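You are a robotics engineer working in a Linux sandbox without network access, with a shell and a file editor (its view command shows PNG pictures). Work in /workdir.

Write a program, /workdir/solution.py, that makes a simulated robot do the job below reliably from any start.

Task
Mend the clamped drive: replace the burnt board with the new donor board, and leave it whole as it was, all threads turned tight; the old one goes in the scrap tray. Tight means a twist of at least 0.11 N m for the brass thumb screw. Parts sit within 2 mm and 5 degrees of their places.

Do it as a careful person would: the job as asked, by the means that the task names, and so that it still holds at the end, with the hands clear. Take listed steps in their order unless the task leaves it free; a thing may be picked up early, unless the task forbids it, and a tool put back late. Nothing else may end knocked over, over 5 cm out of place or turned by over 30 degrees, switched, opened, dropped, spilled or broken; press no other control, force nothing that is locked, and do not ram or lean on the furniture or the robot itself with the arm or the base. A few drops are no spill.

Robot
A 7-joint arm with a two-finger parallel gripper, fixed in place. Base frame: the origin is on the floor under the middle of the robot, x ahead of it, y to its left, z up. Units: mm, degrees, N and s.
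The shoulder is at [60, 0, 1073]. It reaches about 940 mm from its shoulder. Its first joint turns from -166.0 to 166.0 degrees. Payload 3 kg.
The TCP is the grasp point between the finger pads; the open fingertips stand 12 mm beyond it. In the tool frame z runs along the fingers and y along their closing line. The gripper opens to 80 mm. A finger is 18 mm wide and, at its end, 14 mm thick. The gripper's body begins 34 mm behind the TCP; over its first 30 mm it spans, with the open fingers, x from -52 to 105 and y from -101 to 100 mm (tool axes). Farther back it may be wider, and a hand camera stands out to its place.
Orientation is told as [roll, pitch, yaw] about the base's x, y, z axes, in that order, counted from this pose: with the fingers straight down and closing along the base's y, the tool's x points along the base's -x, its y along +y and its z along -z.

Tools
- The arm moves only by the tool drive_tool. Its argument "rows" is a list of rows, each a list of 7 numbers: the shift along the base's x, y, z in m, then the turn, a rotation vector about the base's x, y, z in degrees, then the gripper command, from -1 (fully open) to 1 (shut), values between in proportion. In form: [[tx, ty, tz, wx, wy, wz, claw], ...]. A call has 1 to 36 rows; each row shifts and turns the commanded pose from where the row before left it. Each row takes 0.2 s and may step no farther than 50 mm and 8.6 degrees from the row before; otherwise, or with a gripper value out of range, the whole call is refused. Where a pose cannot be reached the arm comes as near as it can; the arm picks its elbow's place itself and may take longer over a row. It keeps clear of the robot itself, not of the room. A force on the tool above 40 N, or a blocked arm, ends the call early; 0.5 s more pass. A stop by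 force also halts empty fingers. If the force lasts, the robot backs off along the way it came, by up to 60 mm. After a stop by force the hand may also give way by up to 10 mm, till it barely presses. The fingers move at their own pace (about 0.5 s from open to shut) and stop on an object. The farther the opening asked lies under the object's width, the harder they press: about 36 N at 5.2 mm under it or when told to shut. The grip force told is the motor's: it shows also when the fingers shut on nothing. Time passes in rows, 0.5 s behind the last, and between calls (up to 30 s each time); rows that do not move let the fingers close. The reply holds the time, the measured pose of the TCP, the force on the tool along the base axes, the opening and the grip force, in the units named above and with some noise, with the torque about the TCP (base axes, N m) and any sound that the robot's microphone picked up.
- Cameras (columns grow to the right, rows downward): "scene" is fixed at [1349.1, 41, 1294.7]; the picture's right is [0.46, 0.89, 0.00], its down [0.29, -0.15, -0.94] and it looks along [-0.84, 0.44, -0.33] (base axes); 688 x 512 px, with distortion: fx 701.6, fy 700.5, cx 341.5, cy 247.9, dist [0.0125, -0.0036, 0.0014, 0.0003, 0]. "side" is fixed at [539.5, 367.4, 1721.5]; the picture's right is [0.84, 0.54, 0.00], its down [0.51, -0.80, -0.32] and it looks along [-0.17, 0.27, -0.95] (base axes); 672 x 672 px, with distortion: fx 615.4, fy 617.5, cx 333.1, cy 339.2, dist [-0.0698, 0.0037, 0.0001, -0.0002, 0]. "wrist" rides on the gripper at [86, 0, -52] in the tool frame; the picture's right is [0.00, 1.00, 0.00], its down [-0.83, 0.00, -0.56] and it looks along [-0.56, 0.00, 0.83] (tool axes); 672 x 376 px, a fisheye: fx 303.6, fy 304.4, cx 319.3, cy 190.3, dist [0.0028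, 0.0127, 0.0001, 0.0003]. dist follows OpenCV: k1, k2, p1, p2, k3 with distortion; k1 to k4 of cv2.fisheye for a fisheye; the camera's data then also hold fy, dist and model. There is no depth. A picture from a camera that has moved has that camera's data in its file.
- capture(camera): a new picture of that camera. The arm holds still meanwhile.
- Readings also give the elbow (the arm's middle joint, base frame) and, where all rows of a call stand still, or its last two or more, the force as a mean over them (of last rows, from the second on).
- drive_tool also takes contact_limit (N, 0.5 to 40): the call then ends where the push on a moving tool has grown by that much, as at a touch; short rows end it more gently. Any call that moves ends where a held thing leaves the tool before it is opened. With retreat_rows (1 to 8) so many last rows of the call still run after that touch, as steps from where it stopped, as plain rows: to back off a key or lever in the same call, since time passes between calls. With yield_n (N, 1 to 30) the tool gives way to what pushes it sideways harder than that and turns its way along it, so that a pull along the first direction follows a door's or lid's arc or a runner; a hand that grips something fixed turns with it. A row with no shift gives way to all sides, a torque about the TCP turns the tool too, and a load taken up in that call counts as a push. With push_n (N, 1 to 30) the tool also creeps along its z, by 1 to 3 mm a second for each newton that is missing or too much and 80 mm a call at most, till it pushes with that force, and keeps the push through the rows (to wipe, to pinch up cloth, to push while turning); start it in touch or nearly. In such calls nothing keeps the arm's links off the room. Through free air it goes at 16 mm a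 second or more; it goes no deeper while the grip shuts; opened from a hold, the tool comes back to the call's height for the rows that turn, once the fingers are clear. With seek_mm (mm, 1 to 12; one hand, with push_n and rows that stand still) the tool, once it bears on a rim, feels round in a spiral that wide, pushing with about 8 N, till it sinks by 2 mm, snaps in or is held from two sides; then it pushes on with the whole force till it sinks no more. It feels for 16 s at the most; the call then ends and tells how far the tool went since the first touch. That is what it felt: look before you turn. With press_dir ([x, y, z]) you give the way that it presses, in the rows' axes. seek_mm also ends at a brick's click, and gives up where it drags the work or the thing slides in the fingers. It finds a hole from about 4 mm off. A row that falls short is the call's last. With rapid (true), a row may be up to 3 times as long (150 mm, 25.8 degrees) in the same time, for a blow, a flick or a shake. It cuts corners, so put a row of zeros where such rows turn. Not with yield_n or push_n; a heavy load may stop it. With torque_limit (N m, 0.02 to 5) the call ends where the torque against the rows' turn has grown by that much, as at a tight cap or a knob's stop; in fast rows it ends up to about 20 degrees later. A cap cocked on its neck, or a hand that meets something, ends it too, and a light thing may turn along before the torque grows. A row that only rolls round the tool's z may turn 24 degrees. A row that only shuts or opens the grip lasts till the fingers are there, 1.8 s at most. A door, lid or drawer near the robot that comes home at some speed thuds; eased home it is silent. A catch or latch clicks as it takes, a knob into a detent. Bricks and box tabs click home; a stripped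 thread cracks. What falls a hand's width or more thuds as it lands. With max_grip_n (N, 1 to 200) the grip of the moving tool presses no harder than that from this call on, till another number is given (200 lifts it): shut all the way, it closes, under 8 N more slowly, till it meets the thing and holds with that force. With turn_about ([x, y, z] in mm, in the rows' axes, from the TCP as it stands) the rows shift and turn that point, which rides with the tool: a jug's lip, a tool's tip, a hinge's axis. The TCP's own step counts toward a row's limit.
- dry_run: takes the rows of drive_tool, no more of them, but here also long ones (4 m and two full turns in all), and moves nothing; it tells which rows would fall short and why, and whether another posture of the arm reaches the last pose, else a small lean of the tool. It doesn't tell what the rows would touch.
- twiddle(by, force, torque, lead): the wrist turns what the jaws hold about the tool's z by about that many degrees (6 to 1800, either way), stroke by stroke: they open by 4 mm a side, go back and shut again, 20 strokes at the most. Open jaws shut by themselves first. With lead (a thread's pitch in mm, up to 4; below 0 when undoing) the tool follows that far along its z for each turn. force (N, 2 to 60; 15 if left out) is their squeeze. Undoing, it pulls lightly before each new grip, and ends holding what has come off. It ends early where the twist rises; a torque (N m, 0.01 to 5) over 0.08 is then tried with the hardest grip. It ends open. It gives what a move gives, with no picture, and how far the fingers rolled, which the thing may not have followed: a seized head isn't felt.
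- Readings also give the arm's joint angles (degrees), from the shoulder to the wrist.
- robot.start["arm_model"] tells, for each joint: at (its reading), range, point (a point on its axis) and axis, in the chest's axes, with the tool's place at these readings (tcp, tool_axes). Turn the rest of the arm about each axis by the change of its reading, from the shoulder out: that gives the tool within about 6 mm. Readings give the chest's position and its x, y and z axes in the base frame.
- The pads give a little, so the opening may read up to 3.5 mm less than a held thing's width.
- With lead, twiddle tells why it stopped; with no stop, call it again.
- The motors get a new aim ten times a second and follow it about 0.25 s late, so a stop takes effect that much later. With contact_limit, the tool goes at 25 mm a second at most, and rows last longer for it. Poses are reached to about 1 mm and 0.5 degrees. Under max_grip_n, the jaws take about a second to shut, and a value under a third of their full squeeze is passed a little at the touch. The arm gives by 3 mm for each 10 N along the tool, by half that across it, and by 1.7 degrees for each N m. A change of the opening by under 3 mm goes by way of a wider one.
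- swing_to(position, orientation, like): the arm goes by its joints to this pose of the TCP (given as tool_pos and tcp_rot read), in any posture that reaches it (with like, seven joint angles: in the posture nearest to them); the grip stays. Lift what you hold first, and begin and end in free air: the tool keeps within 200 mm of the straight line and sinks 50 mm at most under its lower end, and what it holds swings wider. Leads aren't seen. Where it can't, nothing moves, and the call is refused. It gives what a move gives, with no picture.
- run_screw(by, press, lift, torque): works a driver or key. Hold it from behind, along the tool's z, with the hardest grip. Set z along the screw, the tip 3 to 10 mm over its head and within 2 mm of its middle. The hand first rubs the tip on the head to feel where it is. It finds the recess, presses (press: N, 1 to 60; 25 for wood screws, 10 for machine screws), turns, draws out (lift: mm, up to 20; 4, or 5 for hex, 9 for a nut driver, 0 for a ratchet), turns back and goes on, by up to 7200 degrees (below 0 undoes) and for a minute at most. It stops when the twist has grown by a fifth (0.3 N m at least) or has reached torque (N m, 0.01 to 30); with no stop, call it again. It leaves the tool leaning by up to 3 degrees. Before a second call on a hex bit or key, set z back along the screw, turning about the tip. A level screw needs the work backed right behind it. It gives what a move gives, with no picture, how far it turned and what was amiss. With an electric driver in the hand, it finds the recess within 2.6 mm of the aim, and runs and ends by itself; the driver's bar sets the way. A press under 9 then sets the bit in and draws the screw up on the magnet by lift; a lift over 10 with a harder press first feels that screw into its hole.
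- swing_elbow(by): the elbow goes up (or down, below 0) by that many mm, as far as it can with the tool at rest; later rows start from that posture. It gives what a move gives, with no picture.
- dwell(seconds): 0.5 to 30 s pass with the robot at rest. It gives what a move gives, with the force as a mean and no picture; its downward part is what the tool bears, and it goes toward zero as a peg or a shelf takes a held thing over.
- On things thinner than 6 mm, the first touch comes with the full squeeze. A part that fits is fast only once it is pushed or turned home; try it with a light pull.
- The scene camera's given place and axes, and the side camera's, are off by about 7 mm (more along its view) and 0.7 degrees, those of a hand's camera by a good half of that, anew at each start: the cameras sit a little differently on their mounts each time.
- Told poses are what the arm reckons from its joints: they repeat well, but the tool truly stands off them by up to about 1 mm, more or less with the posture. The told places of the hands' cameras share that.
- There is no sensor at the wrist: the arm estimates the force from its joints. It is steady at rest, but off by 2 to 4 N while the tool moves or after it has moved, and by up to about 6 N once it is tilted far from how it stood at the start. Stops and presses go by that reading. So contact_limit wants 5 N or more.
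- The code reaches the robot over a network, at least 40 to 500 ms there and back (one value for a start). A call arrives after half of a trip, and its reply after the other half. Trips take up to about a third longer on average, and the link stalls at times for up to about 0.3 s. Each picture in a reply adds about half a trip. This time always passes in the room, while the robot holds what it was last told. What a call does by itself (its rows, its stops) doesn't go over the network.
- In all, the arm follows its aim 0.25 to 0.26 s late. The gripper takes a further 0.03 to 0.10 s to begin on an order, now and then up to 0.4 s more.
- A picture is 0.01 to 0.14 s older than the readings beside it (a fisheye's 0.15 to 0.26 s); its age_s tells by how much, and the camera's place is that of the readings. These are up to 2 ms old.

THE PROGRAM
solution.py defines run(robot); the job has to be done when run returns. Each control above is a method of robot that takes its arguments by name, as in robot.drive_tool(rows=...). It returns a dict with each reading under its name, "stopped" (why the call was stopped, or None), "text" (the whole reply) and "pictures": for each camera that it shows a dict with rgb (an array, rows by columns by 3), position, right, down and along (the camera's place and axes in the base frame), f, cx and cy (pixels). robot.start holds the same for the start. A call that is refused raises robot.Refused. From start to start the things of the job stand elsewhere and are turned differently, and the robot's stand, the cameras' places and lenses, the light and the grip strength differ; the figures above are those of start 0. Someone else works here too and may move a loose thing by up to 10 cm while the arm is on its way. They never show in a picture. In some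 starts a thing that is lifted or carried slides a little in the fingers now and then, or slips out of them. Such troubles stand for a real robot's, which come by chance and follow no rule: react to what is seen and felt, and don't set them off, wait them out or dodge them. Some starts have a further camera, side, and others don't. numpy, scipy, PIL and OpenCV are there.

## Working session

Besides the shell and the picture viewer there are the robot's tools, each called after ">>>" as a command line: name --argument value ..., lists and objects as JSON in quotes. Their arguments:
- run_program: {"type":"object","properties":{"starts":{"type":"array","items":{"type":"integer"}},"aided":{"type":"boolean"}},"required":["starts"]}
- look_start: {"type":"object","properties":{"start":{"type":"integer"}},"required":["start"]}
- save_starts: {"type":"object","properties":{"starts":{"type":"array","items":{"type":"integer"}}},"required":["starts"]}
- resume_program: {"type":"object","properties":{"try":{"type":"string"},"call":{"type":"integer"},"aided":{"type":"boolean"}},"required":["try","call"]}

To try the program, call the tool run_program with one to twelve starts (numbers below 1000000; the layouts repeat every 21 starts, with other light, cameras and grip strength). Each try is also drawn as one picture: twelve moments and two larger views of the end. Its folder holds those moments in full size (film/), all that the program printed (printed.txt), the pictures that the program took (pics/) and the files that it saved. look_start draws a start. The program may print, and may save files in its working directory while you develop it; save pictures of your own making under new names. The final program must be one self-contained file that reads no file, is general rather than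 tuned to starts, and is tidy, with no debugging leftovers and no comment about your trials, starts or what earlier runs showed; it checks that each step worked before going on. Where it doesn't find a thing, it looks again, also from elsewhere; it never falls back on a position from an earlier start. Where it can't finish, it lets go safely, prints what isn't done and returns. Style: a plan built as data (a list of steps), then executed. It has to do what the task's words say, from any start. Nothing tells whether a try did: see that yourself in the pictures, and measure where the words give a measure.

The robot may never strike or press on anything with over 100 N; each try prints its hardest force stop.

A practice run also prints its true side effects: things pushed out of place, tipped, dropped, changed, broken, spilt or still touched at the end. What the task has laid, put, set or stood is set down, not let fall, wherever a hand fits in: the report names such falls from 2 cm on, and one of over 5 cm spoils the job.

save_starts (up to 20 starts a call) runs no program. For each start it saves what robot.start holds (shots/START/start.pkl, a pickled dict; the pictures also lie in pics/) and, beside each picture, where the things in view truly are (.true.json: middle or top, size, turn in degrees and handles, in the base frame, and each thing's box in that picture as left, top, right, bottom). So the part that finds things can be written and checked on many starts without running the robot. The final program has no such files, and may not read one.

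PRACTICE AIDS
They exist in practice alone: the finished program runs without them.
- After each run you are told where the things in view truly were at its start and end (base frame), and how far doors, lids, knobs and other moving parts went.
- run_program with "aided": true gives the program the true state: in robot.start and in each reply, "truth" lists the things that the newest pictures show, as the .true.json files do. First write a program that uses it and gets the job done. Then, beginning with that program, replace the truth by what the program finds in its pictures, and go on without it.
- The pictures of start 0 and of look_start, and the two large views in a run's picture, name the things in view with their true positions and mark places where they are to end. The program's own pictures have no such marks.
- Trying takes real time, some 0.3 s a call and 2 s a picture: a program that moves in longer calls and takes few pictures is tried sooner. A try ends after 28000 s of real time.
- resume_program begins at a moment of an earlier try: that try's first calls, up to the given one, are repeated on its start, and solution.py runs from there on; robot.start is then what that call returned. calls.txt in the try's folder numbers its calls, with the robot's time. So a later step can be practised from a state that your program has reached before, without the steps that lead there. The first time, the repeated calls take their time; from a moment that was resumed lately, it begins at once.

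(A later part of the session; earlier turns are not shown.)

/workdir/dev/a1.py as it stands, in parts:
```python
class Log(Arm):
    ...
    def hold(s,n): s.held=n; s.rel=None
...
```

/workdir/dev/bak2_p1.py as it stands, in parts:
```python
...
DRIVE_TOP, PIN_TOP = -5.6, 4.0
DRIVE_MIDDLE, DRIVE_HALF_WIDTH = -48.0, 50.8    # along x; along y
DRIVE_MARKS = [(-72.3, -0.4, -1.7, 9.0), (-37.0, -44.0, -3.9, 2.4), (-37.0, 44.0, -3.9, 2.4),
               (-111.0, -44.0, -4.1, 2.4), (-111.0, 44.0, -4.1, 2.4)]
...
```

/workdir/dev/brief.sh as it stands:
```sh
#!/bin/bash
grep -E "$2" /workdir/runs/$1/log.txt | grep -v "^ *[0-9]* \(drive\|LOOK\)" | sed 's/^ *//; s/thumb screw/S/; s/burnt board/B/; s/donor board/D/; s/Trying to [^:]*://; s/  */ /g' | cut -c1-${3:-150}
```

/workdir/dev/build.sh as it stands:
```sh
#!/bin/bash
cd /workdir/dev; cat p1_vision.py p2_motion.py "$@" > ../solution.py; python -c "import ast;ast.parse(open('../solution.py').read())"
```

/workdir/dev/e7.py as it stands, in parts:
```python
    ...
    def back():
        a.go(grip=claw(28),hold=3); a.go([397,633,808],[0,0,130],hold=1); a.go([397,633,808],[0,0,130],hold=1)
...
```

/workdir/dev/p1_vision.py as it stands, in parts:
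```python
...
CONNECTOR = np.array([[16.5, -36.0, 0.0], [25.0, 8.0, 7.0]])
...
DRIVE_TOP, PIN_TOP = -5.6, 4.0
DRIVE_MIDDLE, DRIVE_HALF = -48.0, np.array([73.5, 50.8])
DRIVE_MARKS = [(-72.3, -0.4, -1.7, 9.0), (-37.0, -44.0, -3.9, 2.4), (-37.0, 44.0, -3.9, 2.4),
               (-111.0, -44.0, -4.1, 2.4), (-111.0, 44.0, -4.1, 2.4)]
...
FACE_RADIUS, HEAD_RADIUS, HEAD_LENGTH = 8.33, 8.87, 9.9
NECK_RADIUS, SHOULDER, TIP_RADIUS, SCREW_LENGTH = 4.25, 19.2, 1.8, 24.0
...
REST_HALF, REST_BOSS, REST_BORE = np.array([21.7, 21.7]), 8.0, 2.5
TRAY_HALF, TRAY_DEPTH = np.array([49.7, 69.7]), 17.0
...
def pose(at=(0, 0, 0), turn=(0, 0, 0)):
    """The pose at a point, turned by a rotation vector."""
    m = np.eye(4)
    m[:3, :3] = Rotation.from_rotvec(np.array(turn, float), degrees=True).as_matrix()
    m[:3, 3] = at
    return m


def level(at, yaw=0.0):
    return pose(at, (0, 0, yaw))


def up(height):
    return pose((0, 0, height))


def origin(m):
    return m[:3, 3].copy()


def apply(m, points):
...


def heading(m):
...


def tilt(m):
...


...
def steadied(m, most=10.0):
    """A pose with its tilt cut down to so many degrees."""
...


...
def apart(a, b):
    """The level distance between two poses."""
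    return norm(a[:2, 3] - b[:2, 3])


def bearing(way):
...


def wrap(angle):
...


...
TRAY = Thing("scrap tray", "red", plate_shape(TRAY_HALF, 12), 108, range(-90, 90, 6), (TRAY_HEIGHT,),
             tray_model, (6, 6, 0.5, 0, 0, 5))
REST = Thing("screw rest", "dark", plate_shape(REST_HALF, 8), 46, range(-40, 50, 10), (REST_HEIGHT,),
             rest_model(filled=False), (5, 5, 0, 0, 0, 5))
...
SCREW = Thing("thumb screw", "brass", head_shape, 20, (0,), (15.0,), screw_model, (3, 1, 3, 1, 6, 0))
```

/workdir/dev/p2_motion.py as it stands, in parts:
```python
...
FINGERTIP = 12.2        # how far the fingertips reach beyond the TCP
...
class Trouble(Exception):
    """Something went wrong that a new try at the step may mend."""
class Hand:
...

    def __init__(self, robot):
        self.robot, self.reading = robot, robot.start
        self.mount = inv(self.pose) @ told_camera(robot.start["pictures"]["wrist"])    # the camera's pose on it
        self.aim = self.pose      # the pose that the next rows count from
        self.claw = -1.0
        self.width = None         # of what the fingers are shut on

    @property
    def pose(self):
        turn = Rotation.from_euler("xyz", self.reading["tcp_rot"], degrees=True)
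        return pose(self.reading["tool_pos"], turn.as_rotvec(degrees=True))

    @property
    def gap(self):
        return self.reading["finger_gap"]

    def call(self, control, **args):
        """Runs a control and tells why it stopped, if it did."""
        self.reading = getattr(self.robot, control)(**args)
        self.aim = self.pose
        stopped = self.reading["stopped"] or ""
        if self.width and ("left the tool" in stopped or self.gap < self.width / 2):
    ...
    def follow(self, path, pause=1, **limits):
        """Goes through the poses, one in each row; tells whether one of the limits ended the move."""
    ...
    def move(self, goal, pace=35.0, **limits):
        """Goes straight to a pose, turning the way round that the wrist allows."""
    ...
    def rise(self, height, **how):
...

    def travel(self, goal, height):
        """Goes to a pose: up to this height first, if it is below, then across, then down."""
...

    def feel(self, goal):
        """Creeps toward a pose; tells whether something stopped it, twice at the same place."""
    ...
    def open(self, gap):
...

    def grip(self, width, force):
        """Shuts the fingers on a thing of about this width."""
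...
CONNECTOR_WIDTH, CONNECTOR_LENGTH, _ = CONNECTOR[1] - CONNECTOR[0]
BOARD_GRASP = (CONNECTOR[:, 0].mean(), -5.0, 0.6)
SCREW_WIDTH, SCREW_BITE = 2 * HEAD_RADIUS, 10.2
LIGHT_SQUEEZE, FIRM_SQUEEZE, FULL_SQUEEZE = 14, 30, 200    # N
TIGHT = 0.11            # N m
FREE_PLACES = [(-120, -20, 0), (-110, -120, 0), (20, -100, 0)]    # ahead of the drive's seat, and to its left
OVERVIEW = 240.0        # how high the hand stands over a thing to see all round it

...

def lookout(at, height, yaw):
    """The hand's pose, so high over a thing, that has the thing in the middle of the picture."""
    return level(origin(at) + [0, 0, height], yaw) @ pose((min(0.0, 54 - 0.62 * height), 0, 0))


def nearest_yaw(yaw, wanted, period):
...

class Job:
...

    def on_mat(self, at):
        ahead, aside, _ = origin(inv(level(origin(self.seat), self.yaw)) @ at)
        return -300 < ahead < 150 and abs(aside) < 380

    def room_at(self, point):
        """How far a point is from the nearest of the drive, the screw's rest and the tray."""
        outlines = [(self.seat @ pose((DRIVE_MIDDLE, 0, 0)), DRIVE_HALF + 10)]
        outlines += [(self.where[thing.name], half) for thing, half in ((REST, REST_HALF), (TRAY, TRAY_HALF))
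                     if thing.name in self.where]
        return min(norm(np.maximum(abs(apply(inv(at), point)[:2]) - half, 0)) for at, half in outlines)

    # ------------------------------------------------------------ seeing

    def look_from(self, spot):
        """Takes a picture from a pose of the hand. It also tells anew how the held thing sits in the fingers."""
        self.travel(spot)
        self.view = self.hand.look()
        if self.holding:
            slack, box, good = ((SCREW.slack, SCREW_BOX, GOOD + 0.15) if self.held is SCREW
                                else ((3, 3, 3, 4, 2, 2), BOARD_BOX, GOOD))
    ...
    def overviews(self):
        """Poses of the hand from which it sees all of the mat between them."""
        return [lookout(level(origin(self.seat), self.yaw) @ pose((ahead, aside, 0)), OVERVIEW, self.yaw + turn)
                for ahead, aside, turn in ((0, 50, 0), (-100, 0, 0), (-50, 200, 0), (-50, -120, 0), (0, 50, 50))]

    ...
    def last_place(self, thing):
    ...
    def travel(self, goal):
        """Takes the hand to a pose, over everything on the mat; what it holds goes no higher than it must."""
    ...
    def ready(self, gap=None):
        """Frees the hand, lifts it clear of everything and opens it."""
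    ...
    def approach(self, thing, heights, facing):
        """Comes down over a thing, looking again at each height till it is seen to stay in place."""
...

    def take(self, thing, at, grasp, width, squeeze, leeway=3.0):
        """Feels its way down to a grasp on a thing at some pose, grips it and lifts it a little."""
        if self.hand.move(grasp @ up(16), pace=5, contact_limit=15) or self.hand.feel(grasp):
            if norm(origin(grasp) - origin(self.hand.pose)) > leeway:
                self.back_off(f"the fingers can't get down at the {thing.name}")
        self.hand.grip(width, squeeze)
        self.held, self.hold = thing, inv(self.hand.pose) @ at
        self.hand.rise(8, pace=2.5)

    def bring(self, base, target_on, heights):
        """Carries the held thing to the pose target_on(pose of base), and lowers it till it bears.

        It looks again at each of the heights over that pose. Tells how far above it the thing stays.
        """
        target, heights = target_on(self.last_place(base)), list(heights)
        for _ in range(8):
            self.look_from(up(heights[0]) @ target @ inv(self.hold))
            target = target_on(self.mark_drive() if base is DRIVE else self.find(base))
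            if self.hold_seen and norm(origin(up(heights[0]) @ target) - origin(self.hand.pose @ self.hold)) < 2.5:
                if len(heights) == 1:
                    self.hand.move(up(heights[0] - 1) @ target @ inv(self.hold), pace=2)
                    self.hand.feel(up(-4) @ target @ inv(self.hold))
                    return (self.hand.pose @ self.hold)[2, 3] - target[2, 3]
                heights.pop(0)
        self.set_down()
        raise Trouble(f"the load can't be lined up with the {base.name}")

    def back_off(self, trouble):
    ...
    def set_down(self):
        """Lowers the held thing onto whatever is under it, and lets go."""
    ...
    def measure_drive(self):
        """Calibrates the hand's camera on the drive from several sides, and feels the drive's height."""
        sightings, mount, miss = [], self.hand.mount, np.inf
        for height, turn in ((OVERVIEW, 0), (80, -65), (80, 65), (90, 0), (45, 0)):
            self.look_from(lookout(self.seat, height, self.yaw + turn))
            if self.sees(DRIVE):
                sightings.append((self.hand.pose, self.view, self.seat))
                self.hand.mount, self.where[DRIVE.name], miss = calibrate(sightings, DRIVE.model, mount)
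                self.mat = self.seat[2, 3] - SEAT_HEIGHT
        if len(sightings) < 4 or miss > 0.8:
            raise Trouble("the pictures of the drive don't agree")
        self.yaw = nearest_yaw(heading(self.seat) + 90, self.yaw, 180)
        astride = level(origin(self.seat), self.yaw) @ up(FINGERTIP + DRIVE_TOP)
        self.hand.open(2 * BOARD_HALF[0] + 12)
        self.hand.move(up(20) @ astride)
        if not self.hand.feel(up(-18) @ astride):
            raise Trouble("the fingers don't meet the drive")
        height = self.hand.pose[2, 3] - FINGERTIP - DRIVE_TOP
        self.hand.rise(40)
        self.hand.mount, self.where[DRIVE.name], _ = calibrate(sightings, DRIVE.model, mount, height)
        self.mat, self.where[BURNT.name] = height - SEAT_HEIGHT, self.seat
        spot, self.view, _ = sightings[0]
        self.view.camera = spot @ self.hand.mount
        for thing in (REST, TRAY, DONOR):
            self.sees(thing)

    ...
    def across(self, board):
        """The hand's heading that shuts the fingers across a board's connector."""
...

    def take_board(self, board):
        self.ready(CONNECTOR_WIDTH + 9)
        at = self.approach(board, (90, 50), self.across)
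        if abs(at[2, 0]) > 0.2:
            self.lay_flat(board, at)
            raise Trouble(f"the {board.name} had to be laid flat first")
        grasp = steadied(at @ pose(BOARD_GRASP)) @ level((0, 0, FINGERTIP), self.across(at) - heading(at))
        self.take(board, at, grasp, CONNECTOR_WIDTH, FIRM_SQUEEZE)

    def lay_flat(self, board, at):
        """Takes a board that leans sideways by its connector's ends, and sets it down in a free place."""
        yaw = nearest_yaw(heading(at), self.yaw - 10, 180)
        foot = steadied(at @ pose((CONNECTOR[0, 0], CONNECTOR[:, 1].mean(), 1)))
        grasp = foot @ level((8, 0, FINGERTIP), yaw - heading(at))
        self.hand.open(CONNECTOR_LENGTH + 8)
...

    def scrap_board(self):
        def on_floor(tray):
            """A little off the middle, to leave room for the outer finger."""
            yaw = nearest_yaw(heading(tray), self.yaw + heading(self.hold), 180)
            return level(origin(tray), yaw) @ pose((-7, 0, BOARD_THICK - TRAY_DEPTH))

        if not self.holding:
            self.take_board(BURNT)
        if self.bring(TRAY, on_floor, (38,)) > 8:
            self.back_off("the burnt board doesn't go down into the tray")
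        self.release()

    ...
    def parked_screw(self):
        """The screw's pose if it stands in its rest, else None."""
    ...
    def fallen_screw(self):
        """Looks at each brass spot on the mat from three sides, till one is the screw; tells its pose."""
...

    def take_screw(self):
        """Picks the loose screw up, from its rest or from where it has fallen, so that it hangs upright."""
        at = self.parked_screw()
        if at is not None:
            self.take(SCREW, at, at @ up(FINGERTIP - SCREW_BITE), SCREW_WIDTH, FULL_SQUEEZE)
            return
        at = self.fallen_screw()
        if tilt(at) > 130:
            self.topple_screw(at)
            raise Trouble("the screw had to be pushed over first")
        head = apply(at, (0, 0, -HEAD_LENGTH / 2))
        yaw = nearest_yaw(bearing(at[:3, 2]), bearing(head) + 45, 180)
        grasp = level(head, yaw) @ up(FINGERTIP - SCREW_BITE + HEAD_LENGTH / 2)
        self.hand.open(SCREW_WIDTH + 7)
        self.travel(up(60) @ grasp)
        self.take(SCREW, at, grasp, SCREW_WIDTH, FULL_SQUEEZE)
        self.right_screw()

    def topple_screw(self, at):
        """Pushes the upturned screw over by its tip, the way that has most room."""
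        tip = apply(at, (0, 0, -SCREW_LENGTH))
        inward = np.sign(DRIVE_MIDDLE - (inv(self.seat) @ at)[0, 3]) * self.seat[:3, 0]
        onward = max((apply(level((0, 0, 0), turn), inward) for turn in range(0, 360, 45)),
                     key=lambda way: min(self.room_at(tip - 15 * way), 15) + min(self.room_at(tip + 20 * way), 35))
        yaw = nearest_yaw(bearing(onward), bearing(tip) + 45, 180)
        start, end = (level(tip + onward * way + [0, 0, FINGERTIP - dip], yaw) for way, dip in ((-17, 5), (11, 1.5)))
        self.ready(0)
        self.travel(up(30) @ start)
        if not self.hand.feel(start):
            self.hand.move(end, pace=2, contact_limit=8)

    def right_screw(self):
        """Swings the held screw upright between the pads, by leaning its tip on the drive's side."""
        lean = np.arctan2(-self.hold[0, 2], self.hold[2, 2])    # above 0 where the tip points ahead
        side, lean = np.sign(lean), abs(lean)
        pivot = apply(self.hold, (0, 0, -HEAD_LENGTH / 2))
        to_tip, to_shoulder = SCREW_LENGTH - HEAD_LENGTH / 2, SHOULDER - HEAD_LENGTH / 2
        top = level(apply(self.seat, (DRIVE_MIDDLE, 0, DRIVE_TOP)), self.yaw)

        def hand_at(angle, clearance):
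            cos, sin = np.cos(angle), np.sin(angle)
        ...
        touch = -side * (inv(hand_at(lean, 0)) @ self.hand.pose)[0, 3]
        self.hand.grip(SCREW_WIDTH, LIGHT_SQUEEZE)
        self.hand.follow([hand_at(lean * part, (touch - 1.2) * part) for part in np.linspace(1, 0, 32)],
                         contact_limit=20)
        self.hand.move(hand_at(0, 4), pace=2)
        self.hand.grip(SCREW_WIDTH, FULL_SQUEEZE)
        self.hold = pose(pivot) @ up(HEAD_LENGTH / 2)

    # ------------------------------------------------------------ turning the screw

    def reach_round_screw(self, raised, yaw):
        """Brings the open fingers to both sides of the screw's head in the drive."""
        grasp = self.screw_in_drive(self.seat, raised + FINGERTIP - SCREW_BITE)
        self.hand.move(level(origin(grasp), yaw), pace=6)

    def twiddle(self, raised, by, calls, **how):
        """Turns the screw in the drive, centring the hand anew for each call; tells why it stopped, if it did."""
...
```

>>> run_program --starts '[21,22,24,25]' --aided true

```text
start 21: the program ran to its end; ended at 368 s after 169 calls; force stops 0; side effects: none; picture: runs/030_start21/film.png
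truly, at the start (base frame, mm): donor board middle [203.0, 577.0, 770.0], turned -8.0 degrees; brass thumb screw middle [397.0, 633.0, 795.0], turned 0.0 degrees; burnt board middle [395.0, 635.0, 790.0], turned 0.0 degrees; scrap tray top [527.0, 540.0, 756.0], turned 0.0 degrees; screw rest middle [330.0, 490.0, 759.0], turned 0.0 degrees; scrap tray middle [527.0, 540.0, 763.0], turned 0.0 degrees; board rest middle [203.0, 577.0, 759.0], turned -8.0 degrees
truly, at the end (base frame, mm): donor board middle [203.0, 577.0, 770.0], turned -8.0 degrees; brass thumb screw middle [324.0, 560.0, 761.0], turned 110.0 degrees; burnt board middle [395.0, 635.0, 790.0], turned 0.0 degrees; scrap tray top [527.0, 540.0, 756.0], turned 0.0 degrees; screw rest middle [330.0, 489.0, 759.0], turned 0.0 degrees; scrap tray middle [527.0, 540.0, 763.0], turned 0.0 degrees; board rest middle [203.0, 577.0, 759.0], turned -8.0 degrees; yellow cloth middle [683.0, 565.0, 768.0], its own corners [[764.0, 545.0, 757.0], [705.0, 510.0, 751.0], [618.0, 481.0, 757.0], [687.0, 695.0, 751.0]], 35% lying open
Trying to undo the thumb screw and stand it in its rest: injected slip.
Trying to undo the thumb screw and stand it in its rest: the fingers can't get down at the thumb screw.
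Trying to undo the thumb screw and stand it in its rest: the fingers can't get down at the thumb screw.
Trying to undo the thumb screw and stand it in its rest: the fingers can't get down at the thumb screw.
Trying to undo the thumb screw and stand it in its rest: the fingers can't get down at the thumb screw.
Trying to undo the thumb screw and stand it in its rest: the fingers can't get down at the thumb screw.
Trying to undo the thumb screw and stand it in its rest: the fingers can't get down at the thumb screw.
Not done: undo the thumb screw and stand it in its rest; lay the burnt board in the scrap tray; seat the donor board on the drive; turn the thumb screw in; tighten the thumb screw.

start 22: the program ran to its end; ended at 419 s after 169 calls; force stops 0; side effects: none; picture: runs/030_start22/film.png
truly, at the start (base frame, mm): donor board middle [258.0, 595.0, 770.0], turned -10.0 degrees; brass thumb screw middle [447.0, 633.0, 795.0], turned 0.0 degrees; burnt board middle [445.0, 635.0, 790.0], turned 0.0 degrees; scrap tray top [577.0, 540.0, 756.0], turned 0.0 degrees; screw rest middle [380.0, 490.0, 759.0], turned 0.0 degrees; board rest middle [258.0, 595.0, 759.0], turned -10.0 degrees; scrap tray middle [577.0, 540.0, 763.0], turned 0.0 degrees
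truly, at the end (base frame, mm): donor board middle [258.0, 595.0, 770.0], turned -10.0 degrees; brass thumb screw middle [388.0, 522.0, 766.0], turned 121.0 degrees; burnt board middle [445.0, 635.0, 790.0], turned 0.0 degrees; scrap tray top [577.0, 540.0, 756.0], turned 0.0 degrees; screw rest middle [380.0, 490.0, 759.0], turned 0.0 degrees; scrap tray middle [577.0, 540.0, 763.0], turned 0.0 degrees; board rest middle [258.0, 595.0, 759.0], turned -10.0 degrees; yellow cloth middle [733.0, 565.0, 768.0], its own corners [[814.0, 545.0, 757.0], [755.0, 510.0, 751.0], [668.0, 481.0, 757.0], [737.0, 695.0, 751.0]], 35% lying open
Trying to undo the thumb screw and stand it in its rest: injected slip.
Trying to undo the thumb screw and stand it in its rest: the screw had to be pushed over first.
Trying to undo the thumb screw and stand it in its rest: the screw had to be pushed over first.
Trying to undo the thumb screw and stand it in its rest: the screw had to be pushed over first.
Trying to undo the thumb screw and stand it in its rest: the screw had to be pushed over first.
Trying to undo the thumb screw and stand it in its rest: the screw had to be pushed over first.
Trying to undo the thumb screw and stand it in its rest: the screw had to be pushed over first.
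Not done: undo the thumb screw and stand it in its rest; lay the burnt board in the scrap tray; seat the donor board on the drive; turn the thumb screw in; tighten the thumb screw.

start 24: the program ran to its end; ended at 633 s after 357 calls; force stops 0; side effects: none; picture: runs/030_start24/film.png
truly, at the start (base frame, mm): donor board middle [243.0, 624.0, 770.0], turned -15.0 degrees; brass thumb screw middle [447.0, 683.0, 795.0], turned 0.0 degrees; burnt board middle [445.0, 685.0, 790.0], turned 0.0 degrees; scrap tray top [577.0, 590.0, 756.0], turned 0.0 degrees; screw rest middle [380.0, 540.0, 759.0], turned 0.0 degrees; scrap tray middle [577.0, 590.0, 763.0], turned 0.0 degrees
truly, at the end (base frame, mm): donor board middle [243.0, 624.0, 770.0], turned -15.0 degrees; brass thumb screw middle [378.0, 534.0, 775.0], turned 180.0 degrees; burnt board middle [443.0, 685.0, 794.0], turned 3.0 degrees; scrap tray top [577.0, 590.0, 756.0], turned 0.0 degrees; screw rest middle [380.0, 540.0, 759.0], turned 0.0 degrees; scrap tray middle [577.0, 590.0, 763.0], turned 0.0 degrees; board rest middle [243.0, 624.0, 759.0], turned -15.0 degrees; yellow cloth middle [733.0, 614.0, 768.0], its own corners [[815.0, 595.0, 757.0], [756.0, 559.0, 751.0], [668.0, 531.0, 757.0], [737.0, 745.0, 751.0]], 35% lying open
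Trying to undo the thumb screw and stand it in its rest: injected slip.
Trying to undo the thumb screw and stand it in its rest: the load can't be lined up with the screw rest.
Trying to undo the thumb screw and stand it in its rest: the load can't be lined up with the screw rest.
Trying to undo the thumb screw and stand it in its rest: the load can't be lined up with the screw rest.
Trying to undo the thumb screw and stand it in its rest: the load can't be lined up with the screw rest.
Trying to undo the thumb screw and stand it in its rest: the load can't be lined up with the screw rest.
Trying to undo the thumb screw and stand it in its rest: the load can't be lined up with the screw rest.
Not done: undo the thumb screw and stand it in its rest; lay the burnt board in the scrap tray; seat the donor board on the drive; turn the thumb screw in; tighten the thumb screw.

start 25: the program ran to its end; ended at 616 s after 261 calls; force stops 0; side effects: none; picture: runs/030_start25/film.png
truly, at the start (base frame, mm): donor board middle [198.0, 559.0, 770.0], turned 1.0 degrees; brass thumb screw middle [397.0, 583.0, 795.0], turned 0.0 degrees; burnt board middle [395.0, 585.0, 790.0], turned 0.0 degrees; scrap tray top [527.0, 490.0, 756.0], turned 0.0 degrees; board rest middle [198.0, 559.0, 759.0], turned 1.0 degrees; screw rest middle [330.0, 440.0, 759.0], turned 0.0 degrees; blue corner bumper middle [-70.0, 456.0, 758.0], turned 4.0 degrees; ribbed case lid middle [5.0, 585.0, 758.0], turned 12.0 degrees; blue corner bumper middle [-120.0, 450.0, 758.0], turned 95.0 degrees; blue corner bumper middle [-170.0, 456.0, 758.0], turned -84.0 degrees; lower case half middle [-145.0, 570.0, 758.0], turned 0.0 degrees
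truly, at the end (base frame, mm): donor board middle [395.0, 585.0, 790.0], turned 0.0 degrees; brass thumb screw middle [397.0, 583.0, 795.0], turned 43.0 degrees; burnt board middle [521.0, 490.0, 760.0], turned 0.0 degrees; scrap tray top [528.0, 490.0, 756.0], turned 0.0 degrees; screw rest middle [330.0, 440.0, 759.0], turned 0.0 degrees; scrap tray middle [528.0, 490.0, 763.0], turned 0.0 degrees; board rest middle [198.0, 559.0, 759.0], turned 1.0 degrees; yellow cloth middle [683.0, 514.0, 768.0], its own corners [[765.0, 495.0, 757.0], [706.0, 459.0, 751.0], [618.0, 431.0, 757.0], [687.0, 645.0, 751.0]], 35% lying open
Trying to undo the thumb screw and stand it in its rest: injected slip.
Trying to lay the burnt board in the scrap tray: injected slip.
Trying to lay the burnt board in the scrap tray: the burnt board had to be laid flat first.
Trying to seat the donor board on the drive: injected slip.
Trying to turn the thumb screw in: injected slip.
The drive is mended.
```

```bash
cd /workdir/dev; ./brief.sh 030_start21 'FALLEN' 170 | head -2; grep -E "take<|take_screw t" ../runs/030_start21/log.txt | head -8 | cut -c1-200; echo; ./brief.sh 030_start22 'FALLEN' 170 | head -3;  grep -E "topple" ../runs/030_start22/log.txt | head -9 | cut -c1-200; echo; ./brief.sh 030_start24 'FALLEN|HOLD|PRINT' 170 | head -24
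```

```text
FALLEN 3 [319.45 557.86 762.44] q0.89 [323.61 560.24 760.28] y-159.8 t91.7 axis -160 true [324.0, 560.0, 761.0] y110 t90
FALLEN 3 [319.64 558.22 762.84] q0.89 [323.34 560.2 760.35] y-160.0 t92.4 axis -160 true [324.0, 560.0, 761.0] y110 t90
 51 drive take<take_screw<park_screw t197 [317.1, 558.0, 793.3] [0.0, 0.1, 20.2] g 24.4 F [0.9, 0.1, 0.9] Mz 0.02 stopped in row 10: the force on the tool changed by as much as was ask 
 52 drive rise<back_off<take<take_screw<park_screw t199 [317.0, 557.9, 800.8] [0.0, 0.1, 20.2] g 24.8 F [1.5, -0.4, -0.2] Mz -0.24  
 74 drive take<take_screw<park_screw t230 [316.8, 557.7, 793.0] [0.3, -0.2, 20.0] g 24.8 F [1.0, 0.6, 0.0] Mz 0.0 stopped in row 10: the force on the tool changed by as much as was ask 
 75 drive rise<back_off<take<take_screw<park_screw t232 [317.3, 558.0, 801.0] [0.2, -0.2, 20.0] g 24.8 F [0.5, -0.2, 0.4] Mz -0.01  
 97 drive take<take_screw<park_screw t263 [316.8, 557.9, 793.0] [0.3, -0.1, 20.7] g 24.8 F [1.0, 0.0, 2.5] Mz -0.06 stopped in row 10: the force on the tool changed by as much as was ask 
 98 drive rise<back_off<take<take_screw<park_screw t265 [316.7, 558.1, 800.8] [0.2, -0.1, 20.7] g 24.8 F [0.9, -1.0, 0.7] Mz -0.09  
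120 drive take<take_screw<park_screw t296 [316.8, 558.3, 793.0] [0.4, -0.3, 19.9] g 24.4 F [1.3, -2.1, 4.2] Mz 0.1 stopped in row 10: the force on the tool changed by as much as was ask 
121 drive rise<back_off<take<take_screw<park_screw t298 [316.7, 558.1, 801.0] [0.3, -0.3, 19.9] g 24.8 F [1.2, -1.0, -0.1] Mz -0.04  

FALLEN 3 [389.24 521.02 760.69] q0.88 [389.64 520.41 767.35] y14.2 t176.8 axis -166 true [389.0, 523.0, 766.0] y122 t156
FALLEN 3 [389.13 520.47 762.03] q0.89 [389.3 520.34 767.25] y17.3 t176.2 axis -163 true [389.0, 523.0, 766.0] y121 t156
FALLEN 3 [388.86 520.41 762.34] q0.89 [389.06 520.02 767.89] y7.7 t179.2 axis -172 true [388.0, 523.0, 766.0] y121 t155
 48 drive open<ready<topple_screw<take_screw<park_screw t204 [356.6, 543.1, 836.0] [0.0, 0.1, 145.3] g 0.0 F [2.3, 0.3, 1.6] Mz 0.24  
 49 drive topple_screw<take_screw<park_screw t206 [390.1, 503.3, 832.9] [0.0, -0.3, 90.3] g 0.0 F [1.9, -0.7, 3.6] Mz 0.27  
 50 drive topple_screw<take_screw<park_screw t208 [389.8, 503.2, 816.4] [0.0, -0.3, 90.4] g 0.0 F [0.9, -0.2, 1.4] Mz 0.19  
 51 drive feel<topple_screw<take_screw<park_screw t212 [390.0, 503.5, 786.5] [-0.1, 0.2, 90.4] g 0.0 F [-0.6, 1.9, 2.4] Mz 0.11  
 52 drive topple_screw<take_screw<park_screw t216 [389.9, 531.9, 789.8] [-0.1, 0.2, 90.4] g 0.0 F [0.1, 1.1, 0.5] Mz 0.25  
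 71 drive open<ready<topple_screw<take_screw<park_screw t244 [356.3, 542.9, 837.5] [-0.2, 0.0, 145.2] g 0.0 F [1.8, 0.0, 1.0] Mz 0.24  
 72 drive topple_screw<take_screw<park_screw t246 [390.6, 504.2, 833.2] [0.2, 0.0, 90.4] g 0.0 F [-0.5, 1.0, 2.1] Mz 0.03  
 73 drive topple_screw<take_screw<park_screw t247 [389.8, 503.6, 816.2] [0.2, 0.1, 90.5] g 0.0 F [0.7, -0.1, 0.9] Mz 0.19  
 74 drive feel<topple_screw<take_screw<park_screw t251 [390.1, 503.3, 786.4] [0.2, 0.1, 90.5] g 0.0 F [-0.1, 0.7, 1.1] Mz 0.07  

PRINT injected slip.
FALLEN 3 [416.63 565.09 761.37] q0.91 [417.01 561.66 758.79] y92.9 t72.3 axis 93 true [417.0, 562.0, 759.0] y172 t64
HOLD S False q0.48 [-0.45 0.31 -4.62] [0. 0. 0.] at [379.5 540.02 797.59] y89.8 t0.3 true [380.0, 534.0, 806.0] y171 t70
HOLD S False q0.51 [-0.45 0.31 -4.62] [0. 0. 0.] at [381. 540.42 797.39] y89.8 t0.3 true [382.0, 534.0, 806.0] y171 t70
HOLD S False q0.56 [-0.45 0.31 -4.62] [0. 0. 0.] at [381. 540.42 797.49] y89.8 t0.3 true [382.0, 534.0, 806.0] y171 t70
HOLD S False q0.52 [-0.45 0.31 -4.62] [0. 0. 0.] at [381.1 540.48 797.48] y89.8 t0.4 true [382.0, 534.0, 806.0] y171 t70
HOLD S False q0.56 [-0.45 0.31 -4.62] [0. 0. 0.] at [381.1 540.38 797.38] y89.8 t0.4 true [382.0, 534.0, 806.0] y171 t70
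HOLD S False q0.53 [-0.45 0.31 -4.62] [0. 0. 0.] at [380.8 539.42 797.39] y89.8 t0.3 true [381.0, 533.0, 806.0] y171 t70
HOLD S False q0.66 [-0.45 0.31 -4.62] [0. 0. 0.] at [381.2 540.62 797.49] y89.8 t0.3 true [382.0, 534.0, 806.0] y171 t70
HOLD S False q0.55 [-0.45 0.31 -4.62] [0. 0. 0.] at [381.54 540.38 796.98] y89.7 t0.2 true [382.0, 534.0, 805.0] y170 t70
PRINT the load can't be lined up with the screw rest.
FALLEN 3 [380.76 536.34 775.26] q0.90 [381.33 532.39 772.16] y95.0 t58.8 axis 95 true [382.0, 533.0, 772.0] y165 t58
HOLD S False q0.59 [-0.03 0.9 -2.04] [0. 0. 0.] at [381.85 541. 797.67] y89.5 t0.2 true [383.0, 535.0, 802.0] y162 t64
HOLD S False q0.53 [-0.03 0.9 -2.04] [0. 0. 0.] at [381.75 540.9 797.67] y89.5 t0.2 true [383.0, 535.0, 802.0] y162 t64
HOLD S False q0.54 [-0.03 0.9 -2.04] [0. 0. 0.] at [381.75 541. 797.67] y89.5 t0.2 true [383.0, 535.0, 802.0] y162 t64
HOLD S False q0.49 [-0.03 0.9 -2.04] [0. 0. 0.] at [381.55 540.2 796.97] y89.5 t0.2 true [382.0, 534.0, 802.0] y162 t64
HOLD S False q0.49 [-0.03 0.9 -2.04] [0. 0. 0.] at [381.55 540.2 796.97] y89.5 t0.2 true [382.0, 534.0, 802.0] y162 t64
HOLD S False q0.45 [-0.03 0.9 -2.04] [0. 0. 0.] at [382.58 540.45 796.96] y90.0 t0.3 true [383.0, 535.0, 802.0] y163 t65
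HOLD S False q0.53 [-0.03 0.9 -2.04] [0. 0. 0.] at [382.58 540.45 796.96] y90.0 t0.3 true [383.0, 535.0, 802.0] y163 t65
HOLD S False q0.52 [-0.03 0.9 -2.04] [0. 0. 0.] at [381.05 540.1 796.87] y89.5 t0.2 true [382.0, 534.0, 802.0] y162 t64
PRINT the load can't be lined up with the screw rest.
FALLEN 3 [381.64 537.5 774.39] q0.91 [381.88 533.32 772.77] y92.1 t62.7 axis 92 true [382.0, 534.0, 772.0] y159 t61
HOLD S False q0.49 [-0.4 0.48 -1.44] [0. 0. 0.] at [382.52 540.5 796.66] y89.6 t0.0 true [383.0, 535.0, 801.0] y158 t65
HOLD S False q0.54 [-0.4 0.48 -1.44] [0. 0. 0.] at [382.42 540.5 796.76] y89.7 t0.0 true [383.0, 535.0, 801.0] y158 t65
```

```bash
cd /workdir/dev; grep -E "right_screw|take<" ../runs/030_start24/log.txt | head -14 | cut -c1-210
```

```text
 51 drive take<take_screw<park_screw t203 [416.9, 568.3, 783.3] [0.1, -0.1, 92.6] g 24.8 F [0.1, 1.4, -0.4] Mz 0.05  
 52 drive feel<take<take_screw<park_screw t205 [417.1, 568.3, 770.4] [0.2, -0.1, 92.7] g 25.0 F [-0.8, -0.8, 3.8] Mz 0.08  
 53 drive grip<take<take_screw<park_screw t207 [417.0, 568.8, 770.5] [0.2, -0.2, 92.7] g 16.6 F [-1.0, 1.3, 3.7] Mz 0.04  
 54 drive rise<take<take_screw<park_screw t209 [417.0, 568.9, 775.7] [0.2, -0.1, 92.7] g 16.6 F [-0.6, 1.2, -2.1] Mz -0.13  
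 55 drive rise<right_screw<take_screw<park_screw t210 [417.4, 567.9, 813.7] [0.2, -0.1, 92.7] g 16.6 F [-0.7, 2.0, -1.0] Mz -0.18  
 56 drive right_screw<take_screw<park_screw t212 [400.4, 729.3, 813.2] [0.0, 0.1, 90.4] g 16.6 F [0.7, 1.3, -0.5] Mz 0.02  
 57 drive right_screw<take_screw<park_screw t213 [399.7, 729.9, 812.5] [0.0, 0.1, 90.3] g 16.6 F [0.8, 0.8, -0.9] Mz 0.01  
 58 drive feel<right_screw<take_screw<park_screw t214 [398.5, 731.3, 808.0] [-0.2, -0.2, 90.4] g 16.6 F [0.1, 0.6, -0.5] Mz 0.02  
 59 drive grip<right_screw<take_screw<park_screw t216 [398.6, 731.3, 807.9] [-0.2, -0.2, 90.4] g 17.2 F [0.2, 0.5, -0.6] Mz -0.05  
 60 drive right_screw<take_screw<park_screw t224 [395.1, 732.9, 802.2] [-0.3, -0.3, 89.4] g 17.2 F [-0.8, 1.2, -1.4] Mz -0.22  
 61 drive right_screw<take_screw<park_screw t225 [395.1, 732.8, 802.0] [-0.3, -0.3, 89.4] g 17.2 F [-0.7, 1.6, -1.6] Mz -0.24  
 62 drive grip<right_screw<take_screw<park_screw t227 [395.0, 732.8, 802.0] [-0.3, -0.3, 89.4] g 16.6 F [-0.7, 1.4, -1.2] Mz -0.18  
105 drive take<take_screw<park_screw t283 [381.3, 538.5, 798.9] [-0.1, 0.0, 94.8] g 24.6 F [-0.4, 1.4, 0.0] Mz 0.05  
106 drive feel<take<take_screw<park_screw t286 [381.7, 538.5, 782.8] [0.0, 0.0, 94.8] g 24.6 F [0.4, 1.0, -0.5] Mz -0.02  
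```

```bash
cd /workdir/dev; python - <<'E'
def sub(s, a, b):
    assert s.count(a) == 1, (s.count(a), a)
    return s.replace(a, b)
def cut(s, a, b, new):
    i = s.index(a); j = s.index(b, i); return s[:i] + new + s[j:]
p = open('p1_vision.py').read()
p = sub(p, "DRIVE_MIDDLE, DRIVE_HALF = -48.0, np.array([73.5, 50.8])\n", "DRIVE_MIDDLE, DRIVE_HALF_WIDTH = -48.0, 50.8    # along x; along y\n")
open('p1_vision.py', 'w').write(p)

p = open('p2_motion.py').read()
p = cut(p, "FREE_PLACES", "OVERVIEW = 240", "")
p = sub(p, '''def lookout(at, height, yaw):''', '''# A grasp: the hand's pose, the width gripped, and by how much the fingers may stop short of that pose.
# A makeshift grasp only serves to move the thing to where it can be taken up well.
Grasp = namedtuple("Grasp", "pose width squeeze leeway makeshift", defaults=(FULL_SQUEEZE, 3.0, False))


def lookout(at, height, yaw):''')
p = sub(p, '''    @property
    def holding(self):''', '''    @property
    def work(self):
        """The frame at the drive's seat with x pointing ahead, as the hand does when it works there."""
        return level(origin(self.seat), self.yaw)

    @property
    def holding(self):''')
p = cut(p, "    def on_mat(self, at):", "    # ------------------------------------------------------------ seeing", '''    def on_mat(self, at):
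        ahead, aside, _ = origin(inv(self.work) @ at)
        return -300 < ahead < 150 and abs(aside) < 380

    def free_place(self):
        """The place on the near side of the drive that is farthest from the screw's rest and the tray."""
        def room(place):
            return min(norm(np.maximum(abs(origin(inv(self.last_place(thing)) @ place)[:2]) - half, 0))
                       for thing, half in ((REST, REST_HALF), (TRAY, TRAY_HALF)))

        return max((self.work @ pose((-120, aside, 0)) for aside in range(-130, 70, 10)), key=room)

''')
p = sub(p, "lookout(level(origin(self.seat), self.yaw) @ pose((ahead, aside, 0))", "lookout(self.work @ pose((ahead, aside, 0))")
p = sub(p, "astride = level(origin(self.seat), self.yaw) @ up", "astride = self.work @ up")
p = cut(p, "    def take(self, thing, at, grasp", "    def bring(self", '''    def take(self, thing, at, grasps):
        """Feels its way down to the first of the grasps that has room, grips the thing and lifts it a little."""
        for grasp in grasps:
            self.ready(grasp.width + 8)
            self.travel(grasp.pose @ up(50))
            if not self.hand.move(grasp.pose @ up(12), pace=5, contact_limit=12):
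                self.hand.feel(grasp.pose)
            if norm(origin(grasp.pose) - origin(self.hand.pose)) < grasp.leeway:
                self.hand.grip(grasp.width, grasp.squeeze)
                self.held, self.hold = thing, inv(self.hand.pose) @ at
                self.hand.rise(8, pace=2.5)
                if grasp.makeshift:
                    self.put_aside()
                    raise Trouble(f"the {thing.name} had to be moved to a free place first")
                return
        self.back_off(f"the fingers can't get down at the {thing.name}")

    def put_aside(self):
        """Sets the held thing down in a free place; a screw so that its tip doesn't point back."""
        spots = [self.free_place() @ level((0, 0, 20), turn) @ pose(-origin(self.hold) * [1, 1, 0])
                 for turn in (-90, 90)]
        self.travel(min(spots, key=lambda spot: (inv(self.work) @ spot @ self.hold)[0, 2]))
        self.set_down()

''')
p = cut(p, "    def take_board(self, board):", "    def scrap_board", '''    def take_board(self, board):
        """Takes a board across its connector; by the connector's ends if it leans sideways or is hemmed in."""
        self.ready(CONNECTOR_WIDTH + 8)
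        at = self.approach(board, (90, 50), self.across)
        middle = steadied(at @ pose((CONNECTOR[:, 0].mean(), -5, 0.6)))
        foot = steadied(at @ pose((CONNECTOR[0, 0], CONNECTOR[:, 1].mean(), 1)))
        lengthways = nearest_yaw(heading(at), self.yaw - 10, 180)
        grasps = [
            Grasp(middle @ level((0, 0, FINGERTIP), self.across(at) - heading(at)), CONNECTOR_WIDTH, FIRM_SQUEEZE),
            Grasp(foot @ level((8, 0, FINGERTIP), lengthways - heading(at)), CONNECTOR_LENGTH, leeway=5, makeshift=True),
        ]
        self.take(board, at, grasps[1:] if abs(at[2, 0]) > 0.2 else grasps)

''')
p = sub(p, "BOARD_GRASP = (CONNECTOR[:, 0].mean(), -5.0, 0.6)\n", "")
p = cut(p, "    def take_screw(self):", "    # ------------------------------------------------------------ turning the screw", '''    def take_screw(self):
        """Picks the loose screw up, from its rest or from where it has fallen, so that it hangs upright."""
        at = self.parked_screw()
        if at is not None:
            self.take(SCREW, at, [Grasp(at @ up(FINGERTIP - SCREW_BITE), SCREW_WIDTH)])
            return
        at = self.fallen_screw()
        upturned = tilt(at) > 130
        if upturned and apart(at, self.free_place()) < 25:
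            self.topple_screw(at)
            raise Trouble("the thumb screw had to be pushed over first")
        head, tipward = apply(at, (0, 0, -HEAD_LENGTH / 2)), bearing(-at[:3, 2])
        easy, grasps = bearing(head) + 45, []
        for turn, width in ((0, SCREW_WIDTH), (180, SCREW_WIDTH), (90, SCREW_LENGTH), (-90, SCREW_LENGTH)):
            if abs(wrap(tipward + turn - easy)) < 145:
                point = head if width == SCREW_WIDTH or upturned else apply(at, (0, 0, -SCREW_LENGTH / 2))
                grasps.append(Grasp(level((*point[:2], head[2] + FINGERTIP - 5.5), tipward + turn),
                                    SCREW_WIDTH if upturned else width, makeshift=upturned or turn != 0))
        self.take(SCREW, at, grasps)
        self.right_screw()

    def topple_screw(self, at):
        """Pushes the upturned screw over by its tip, rising a little to let its head's rim pass."""
        foot = level((*at[:2, 3], self.mat + FINGERTIP), self.yaw)
        self.ready(0)
        self.travel(foot @ pose((-17, 0, 50)))
        if not self.hand.feel(foot @ pose((-17, 0, SCREW_LENGTH - 5))):
            self.hand.move(foot @ pose((11, 0, SCREW_LENGTH - 2)), pace=2, contact_limit=8)

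    def right_screw(self):
        """Swings the held screw upright between the pads, by leaning its tip on the drive's near side."""
        lean = np.arctan2(-self.hold[0, 2], self.hold[2, 2])
        pivot = apply(self.hold, (0, 0, -HEAD_LENGTH / 2))
        to_tip, to_shoulder = SCREW_LENGTH - HEAD_LENGTH / 2, SHOULDER - HEAD_LENGTH / 2
        edge = level(apply(self.seat, (DRIVE_MIDDLE, 0, DRIVE_TOP)), self.yaw) @ pose((-DRIVE_HALF_WIDTH, 0, 0))

        def hand_at(angle, push):
            cos, sin = np.cos(angle), np.sin(angle)
            reach = max(TIP_RADIUS * cos + to_tip * sin, NECK_RADIUS * cos + to_shoulder * sin)
            depth = min(7.5 + 5 * angle, 13)
            return edge @ pose(np.array([push - reach, 0, to_tip * cos - depth]) - pivot)

        self.travel(hand_at(lean, -6))
        self.hand.feel(hand_at(lean, 3))
        push = (inv(hand_at(lean, 0)) @ self.hand.pose)[0, 3] + 1.2
        self.hand.grip(SCREW_WIDTH, LIGHT_SQUEEZE)
        self.hand.follow([hand_at(lean * part, push * part) for part in np.linspace(1, 0, 32)], contact_limit=20)
        self.hand.move(hand_at(0, -4), pace=2)
        self.hand.grip(SCREW_WIDTH, FULL_SQUEEZE)
        self.hold = pose(pivot) @ up(HEAD_LENGTH / 2)

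''')
open('p2_motion.py', 'w').write(p)
E
./build.sh dbg.py inject.py; grep -n "def grip" -A 10 p2_motion.py
```

```text
97:    def grip(self, width, force):
98-        """Shuts the fingers on a thing of about this width."""
99-        self.claw = 1.0
100-        self.follow([], pause=7, max_grip_n=force)
101-        found = self.gap
102-        if not width - 4 < found < width + 2:
103-            self.open(max(found, width) + 8)
104-            raise Trouble(f"the fingers shut to {found:.0f} mm on a thing of {width:.0f} mm")
105-        self.width = found
106-
107-    def twiddle(self, by, **how):
```

```bash
cd /workdir/dev; sed -i 's/if not width - 4 < found < width + 2:/if not 0.7 * width - 1 < found < width + 2.5:/' p2_motion.py; ./build.sh dbg.py inject.py
```

```text
(no output)
```

>>> run_program --starts '[21,22,24,27]' --aided true

```text
start 21: the program ran to its end; ended at 497 s after 235 calls; force stops 0; side effects: none; picture: runs/031_start21/film.png
truly, at the start (base frame, mm): donor board middle [203.0, 577.0, 770.0], turned -8.0 degrees; brass thumb screw middle [397.0, 633.0, 795.0], turned 0.0 degrees; burnt board middle [395.0, 635.0, 790.0], turned 0.0 degrees; scrap tray top [527.0, 540.0, 756.0], turned 0.0 degrees; screw rest middle [330.0, 490.0, 759.0], turned 0.0 degrees; scrap tray middle [527.0, 540.0, 763.0], turned 0.0 degrees; board rest middle [203.0, 577.0, 759.0], turned -8.0 degrees
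truly, at the end (base frame, mm): donor board middle [203.0, 577.0, 770.0], turned -8.0 degrees; brass thumb screw middle [321.0, 560.0, 761.0], turned 111.0 degrees; burnt board middle [395.0, 635.0, 790.0], turned 0.0 degrees; scrap tray top [527.0, 540.0, 756.0], turned 0.0 degrees; screw rest middle [330.0, 490.0, 759.0], turned 0.0 degrees; scrap tray middle [527.0, 540.0, 763.0], turned 0.0 degrees; board rest middle [203.0, 577.0, 759.0], turned -8.0 degrees; yellow cloth middle [683.0, 565.0, 768.0], its own corners [[764.0, 545.0, 757.0], [705.0, 510.0, 751.0], [618.0, 481.0, 757.0], [687.0, 695.0, 751.0]], 35% lying open
Trying to undo the thumb screw and stand it in its rest: injected slip.
Trying to undo the thumb screw and stand it in its rest: the fingers can't get down at the thumb screw.
Trying to undo the thumb screw and stand it in its rest: the fingers can't get down at the thumb screw.
Trying to undo the thumb screw and stand it in its rest: the fingers can't get down at the thumb screw.
Trying to undo the thumb screw and stand it in its rest: the fingers can't get down at the thumb screw.
Trying to undo the thumb screw and stand it in its rest: the fingers can't get down at the thumb screw.
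Trying to undo the thumb screw and stand it in its rest: the fingers can't get down at the thumb screw.
Not done: undo the thumb screw and stand it in its rest; lay the burnt board in the scrap tray; seat the donor board on the drive; turn the thumb screw in; tighten the thumb screw.

start 22: the program ran to its end; ended at 465 s after 191 calls; force stops 0; side effects: none; picture: runs/031_start22/film.png
truly, at the start (base frame, mm): donor board middle [258.0, 595.0, 770.0], turned -10.0 degrees; brass thumb screw middle [447.0, 633.0, 795.0], turned 0.0 degrees; burnt board middle [445.0, 635.0, 790.0], turned 0.0 degrees; scrap tray top [577.0, 540.0, 756.0], turned 0.0 degrees; screw rest middle [380.0, 490.0, 759.0], turned 0.0 degrees; board rest middle [258.0, 595.0, 759.0], turned -10.0 degrees; scrap tray middle [577.0, 540.0, 763.0], turned 0.0 degrees
truly, at the end (base frame, mm): donor board middle [258.0, 595.0, 770.0], turned -10.0 degrees; brass thumb screw middle [464.0, 515.0, 764.0], turned 82.0 degrees; burnt board middle [445.0, 635.0, 790.0], turned 0.0 degrees; scrap tray top [577.0, 540.0, 756.0], turned 0.0 degrees; screw rest middle [380.0, 490.0, 759.0], turned 0.0 degrees; scrap tray middle [577.0, 540.0, 763.0], turned 0.0 degrees; board rest middle [258.0, 595.0, 759.0], turned -10.0 degrees; yellow cloth middle [733.0, 565.0, 768.0], its own corners [[814.0, 545.0, 757.0], [755.0, 510.0, 751.0], [668.0, 481.0, 757.0], [737.0, 695.0, 751.0]], 35% lying open
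Trying to undo the thumb screw and stand it in its rest: injected slip.
Trying to undo the thumb screw and stand it in its rest: the fingers can't get down at the thumb screw.
Trying to undo the thumb screw and stand it in its rest: the thumb screw had to be moved to a free place first.
Trying to undo the thumb screw and stand it in its rest: the thumb screw had to be pushed over first.
Trying to undo the thumb screw and stand it in its rest: the thumb screw had to be pushed over first.
Trying to undo the thumb screw and stand it in its rest: the thumb screw had to be pushed over first.
Trying to undo the thumb screw and stand it in its rest: the thumb screw had to be pushed over first.
Not done: undo the thumb screw and stand it in its rest; lay the burnt board in the scrap tray; seat the donor board on the drive; turn the thumb screw in; tighten the thumb screw.

start 24: the program ran to its end; ended at 375 s after 178 calls; force stops 0; side effects: none; picture: runs/031_start24/film.png
truly, at the start (base frame, mm): donor board middle [243.0, 624.0, 770.0], turned -15.0 degrees; brass thumb screw middle [447.0, 683.0, 795.0], turned 0.0 degrees; burnt board middle [445.0, 685.0, 790.0], turned 0.0 degrees; scrap tray top [577.0, 590.0, 756.0], turned 0.0 degrees; screw rest middle [380.0, 540.0, 759.0], turned 0.0 degrees; scrap tray middle [577.0, 590.0, 763.0], turned 0.0 degrees
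truly, at the end (base frame, mm): donor board middle [243.0, 624.0, 770.0], turned -15.0 degrees; brass thumb screw middle [380.0, 541.0, 773.0], turned -167.0 degrees; burnt board middle [488.0, 680.0, 773.0], turned 0.0 degrees; scrap tray top [577.0, 590.0, 756.0], turned 0.0 degrees; screw rest middle [380.0, 540.0, 759.0], turned 0.0 degrees; scrap tray middle [577.0, 590.0, 763.0], turned 0.0 degrees; board rest middle [243.0, 624.0, 759.0], turned -15.0 degrees; yellow cloth middle [733.0, 614.0, 768.0], its own corners [[815.0, 595.0, 757.0], [756.0, 559.0, 751.0], [668.0, 531.0, 757.0], [737.0, 745.0, 751.0]], 35% lying open
Trying to undo the thumb screw and stand it in its rest: injected slip.
Trying to lay the burnt board in the scrap tray: injected slip.
Trying to lay the burnt board in the scrap tray: the fingers can't get down at the burnt board.
Trying to lay the burnt board in the scrap tray: the fingers can't get down at the burnt board.
Trying to lay the burnt board in the scrap tray: the fingers can't get down at the burnt board.
Trying to lay the burnt board in the scrap tray: the fingers can't get down at the burnt board.
Trying to lay the burnt board in the scrap tray: the fingers can't get down at the burnt board.
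Not done: lay the burnt board in the scrap tray; seat the donor board on the drive; turn the thumb screw in; tighten the thumb screw.

start 27: the program ran to its end; ended at 430 s after 171 calls; force stops 0; side effects: none; picture: runs/031_start27/film.png
truly, at the start (base frame, mm): donor board middle [243.0, 574.0, 770.0], turned -20.0 degrees; brass thumb screw middle [447.0, 633.0, 795.0], turned 0.0 degrees; burnt board middle [445.0, 635.0, 790.0], turned 0.0 degrees; scrap tray top [577.0, 540.0, 756.0], turned 0.0 degrees; screw rest middle [380.0, 490.0, 759.0], turned 0.0 degrees; board rest middle [243.0, 574.0, 759.0], turned -20.0 degrees; scrap tray middle [577.0, 540.0, 763.0], turned 0.0 degrees; ribbed case lid middle [55.0, 635.0, 758.0], turned 12.0 degrees; blue corner bumper middle [-20.0, 506.0, 758.0], turned 4.0 degrees
truly, at the end (base frame, mm): donor board middle [243.0, 574.0, 770.0], turned -20.0 degrees; brass thumb screw middle [383.0, 457.0, 766.0], turned -25.0 degrees; burnt board middle [445.0, 635.0, 790.0], turned 0.0 degrees; scrap tray top [577.0, 540.0, 756.0], turned 0.0 degrees; screw rest middle [381.0, 491.0, 759.0], turned 0.0 degrees; scrap tray middle [577.0, 540.0, 763.0], turned 0.0 degrees; board rest middle [243.0, 574.0, 759.0], turned -20.0 degrees; yellow cloth middle [733.0, 564.0, 768.0], its own corners [[815.0, 545.0, 757.0], [756.0, 509.0, 751.0], [668.0, 481.0, 757.0], [737.0, 695.0, 751.0]], 35% lying open; leaflet middle [370.0, 946.0, 883.0], turned 0.0 degrees
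Trying to undo the thumb screw and stand it in its rest: injected slip.
Trying to undo the thumb screw and stand it in its rest: it slipped out of the fingers.
Trying to undo the thumb screw and stand it in its rest: it slipped out of the fingers.
Trying to undo the thumb screw and stand it in its rest: the screw's tip misses the hole of its rest.
Trying to undo the thumb screw and stand it in its rest: the screw's tip misses the hole of its rest.
Trying to undo the thumb screw and stand it in its rest: the screw's tip misses the hole of its rest.
Trying to undo the thumb screw and stand it in its rest: the load can't be lined up with the screw rest.
Not done: undo the thumb screw and stand it in its rest; lay the burnt board in the scrap tray; seat the donor board on the drive; turn the thumb screw in; tighten the thumb screw.
```

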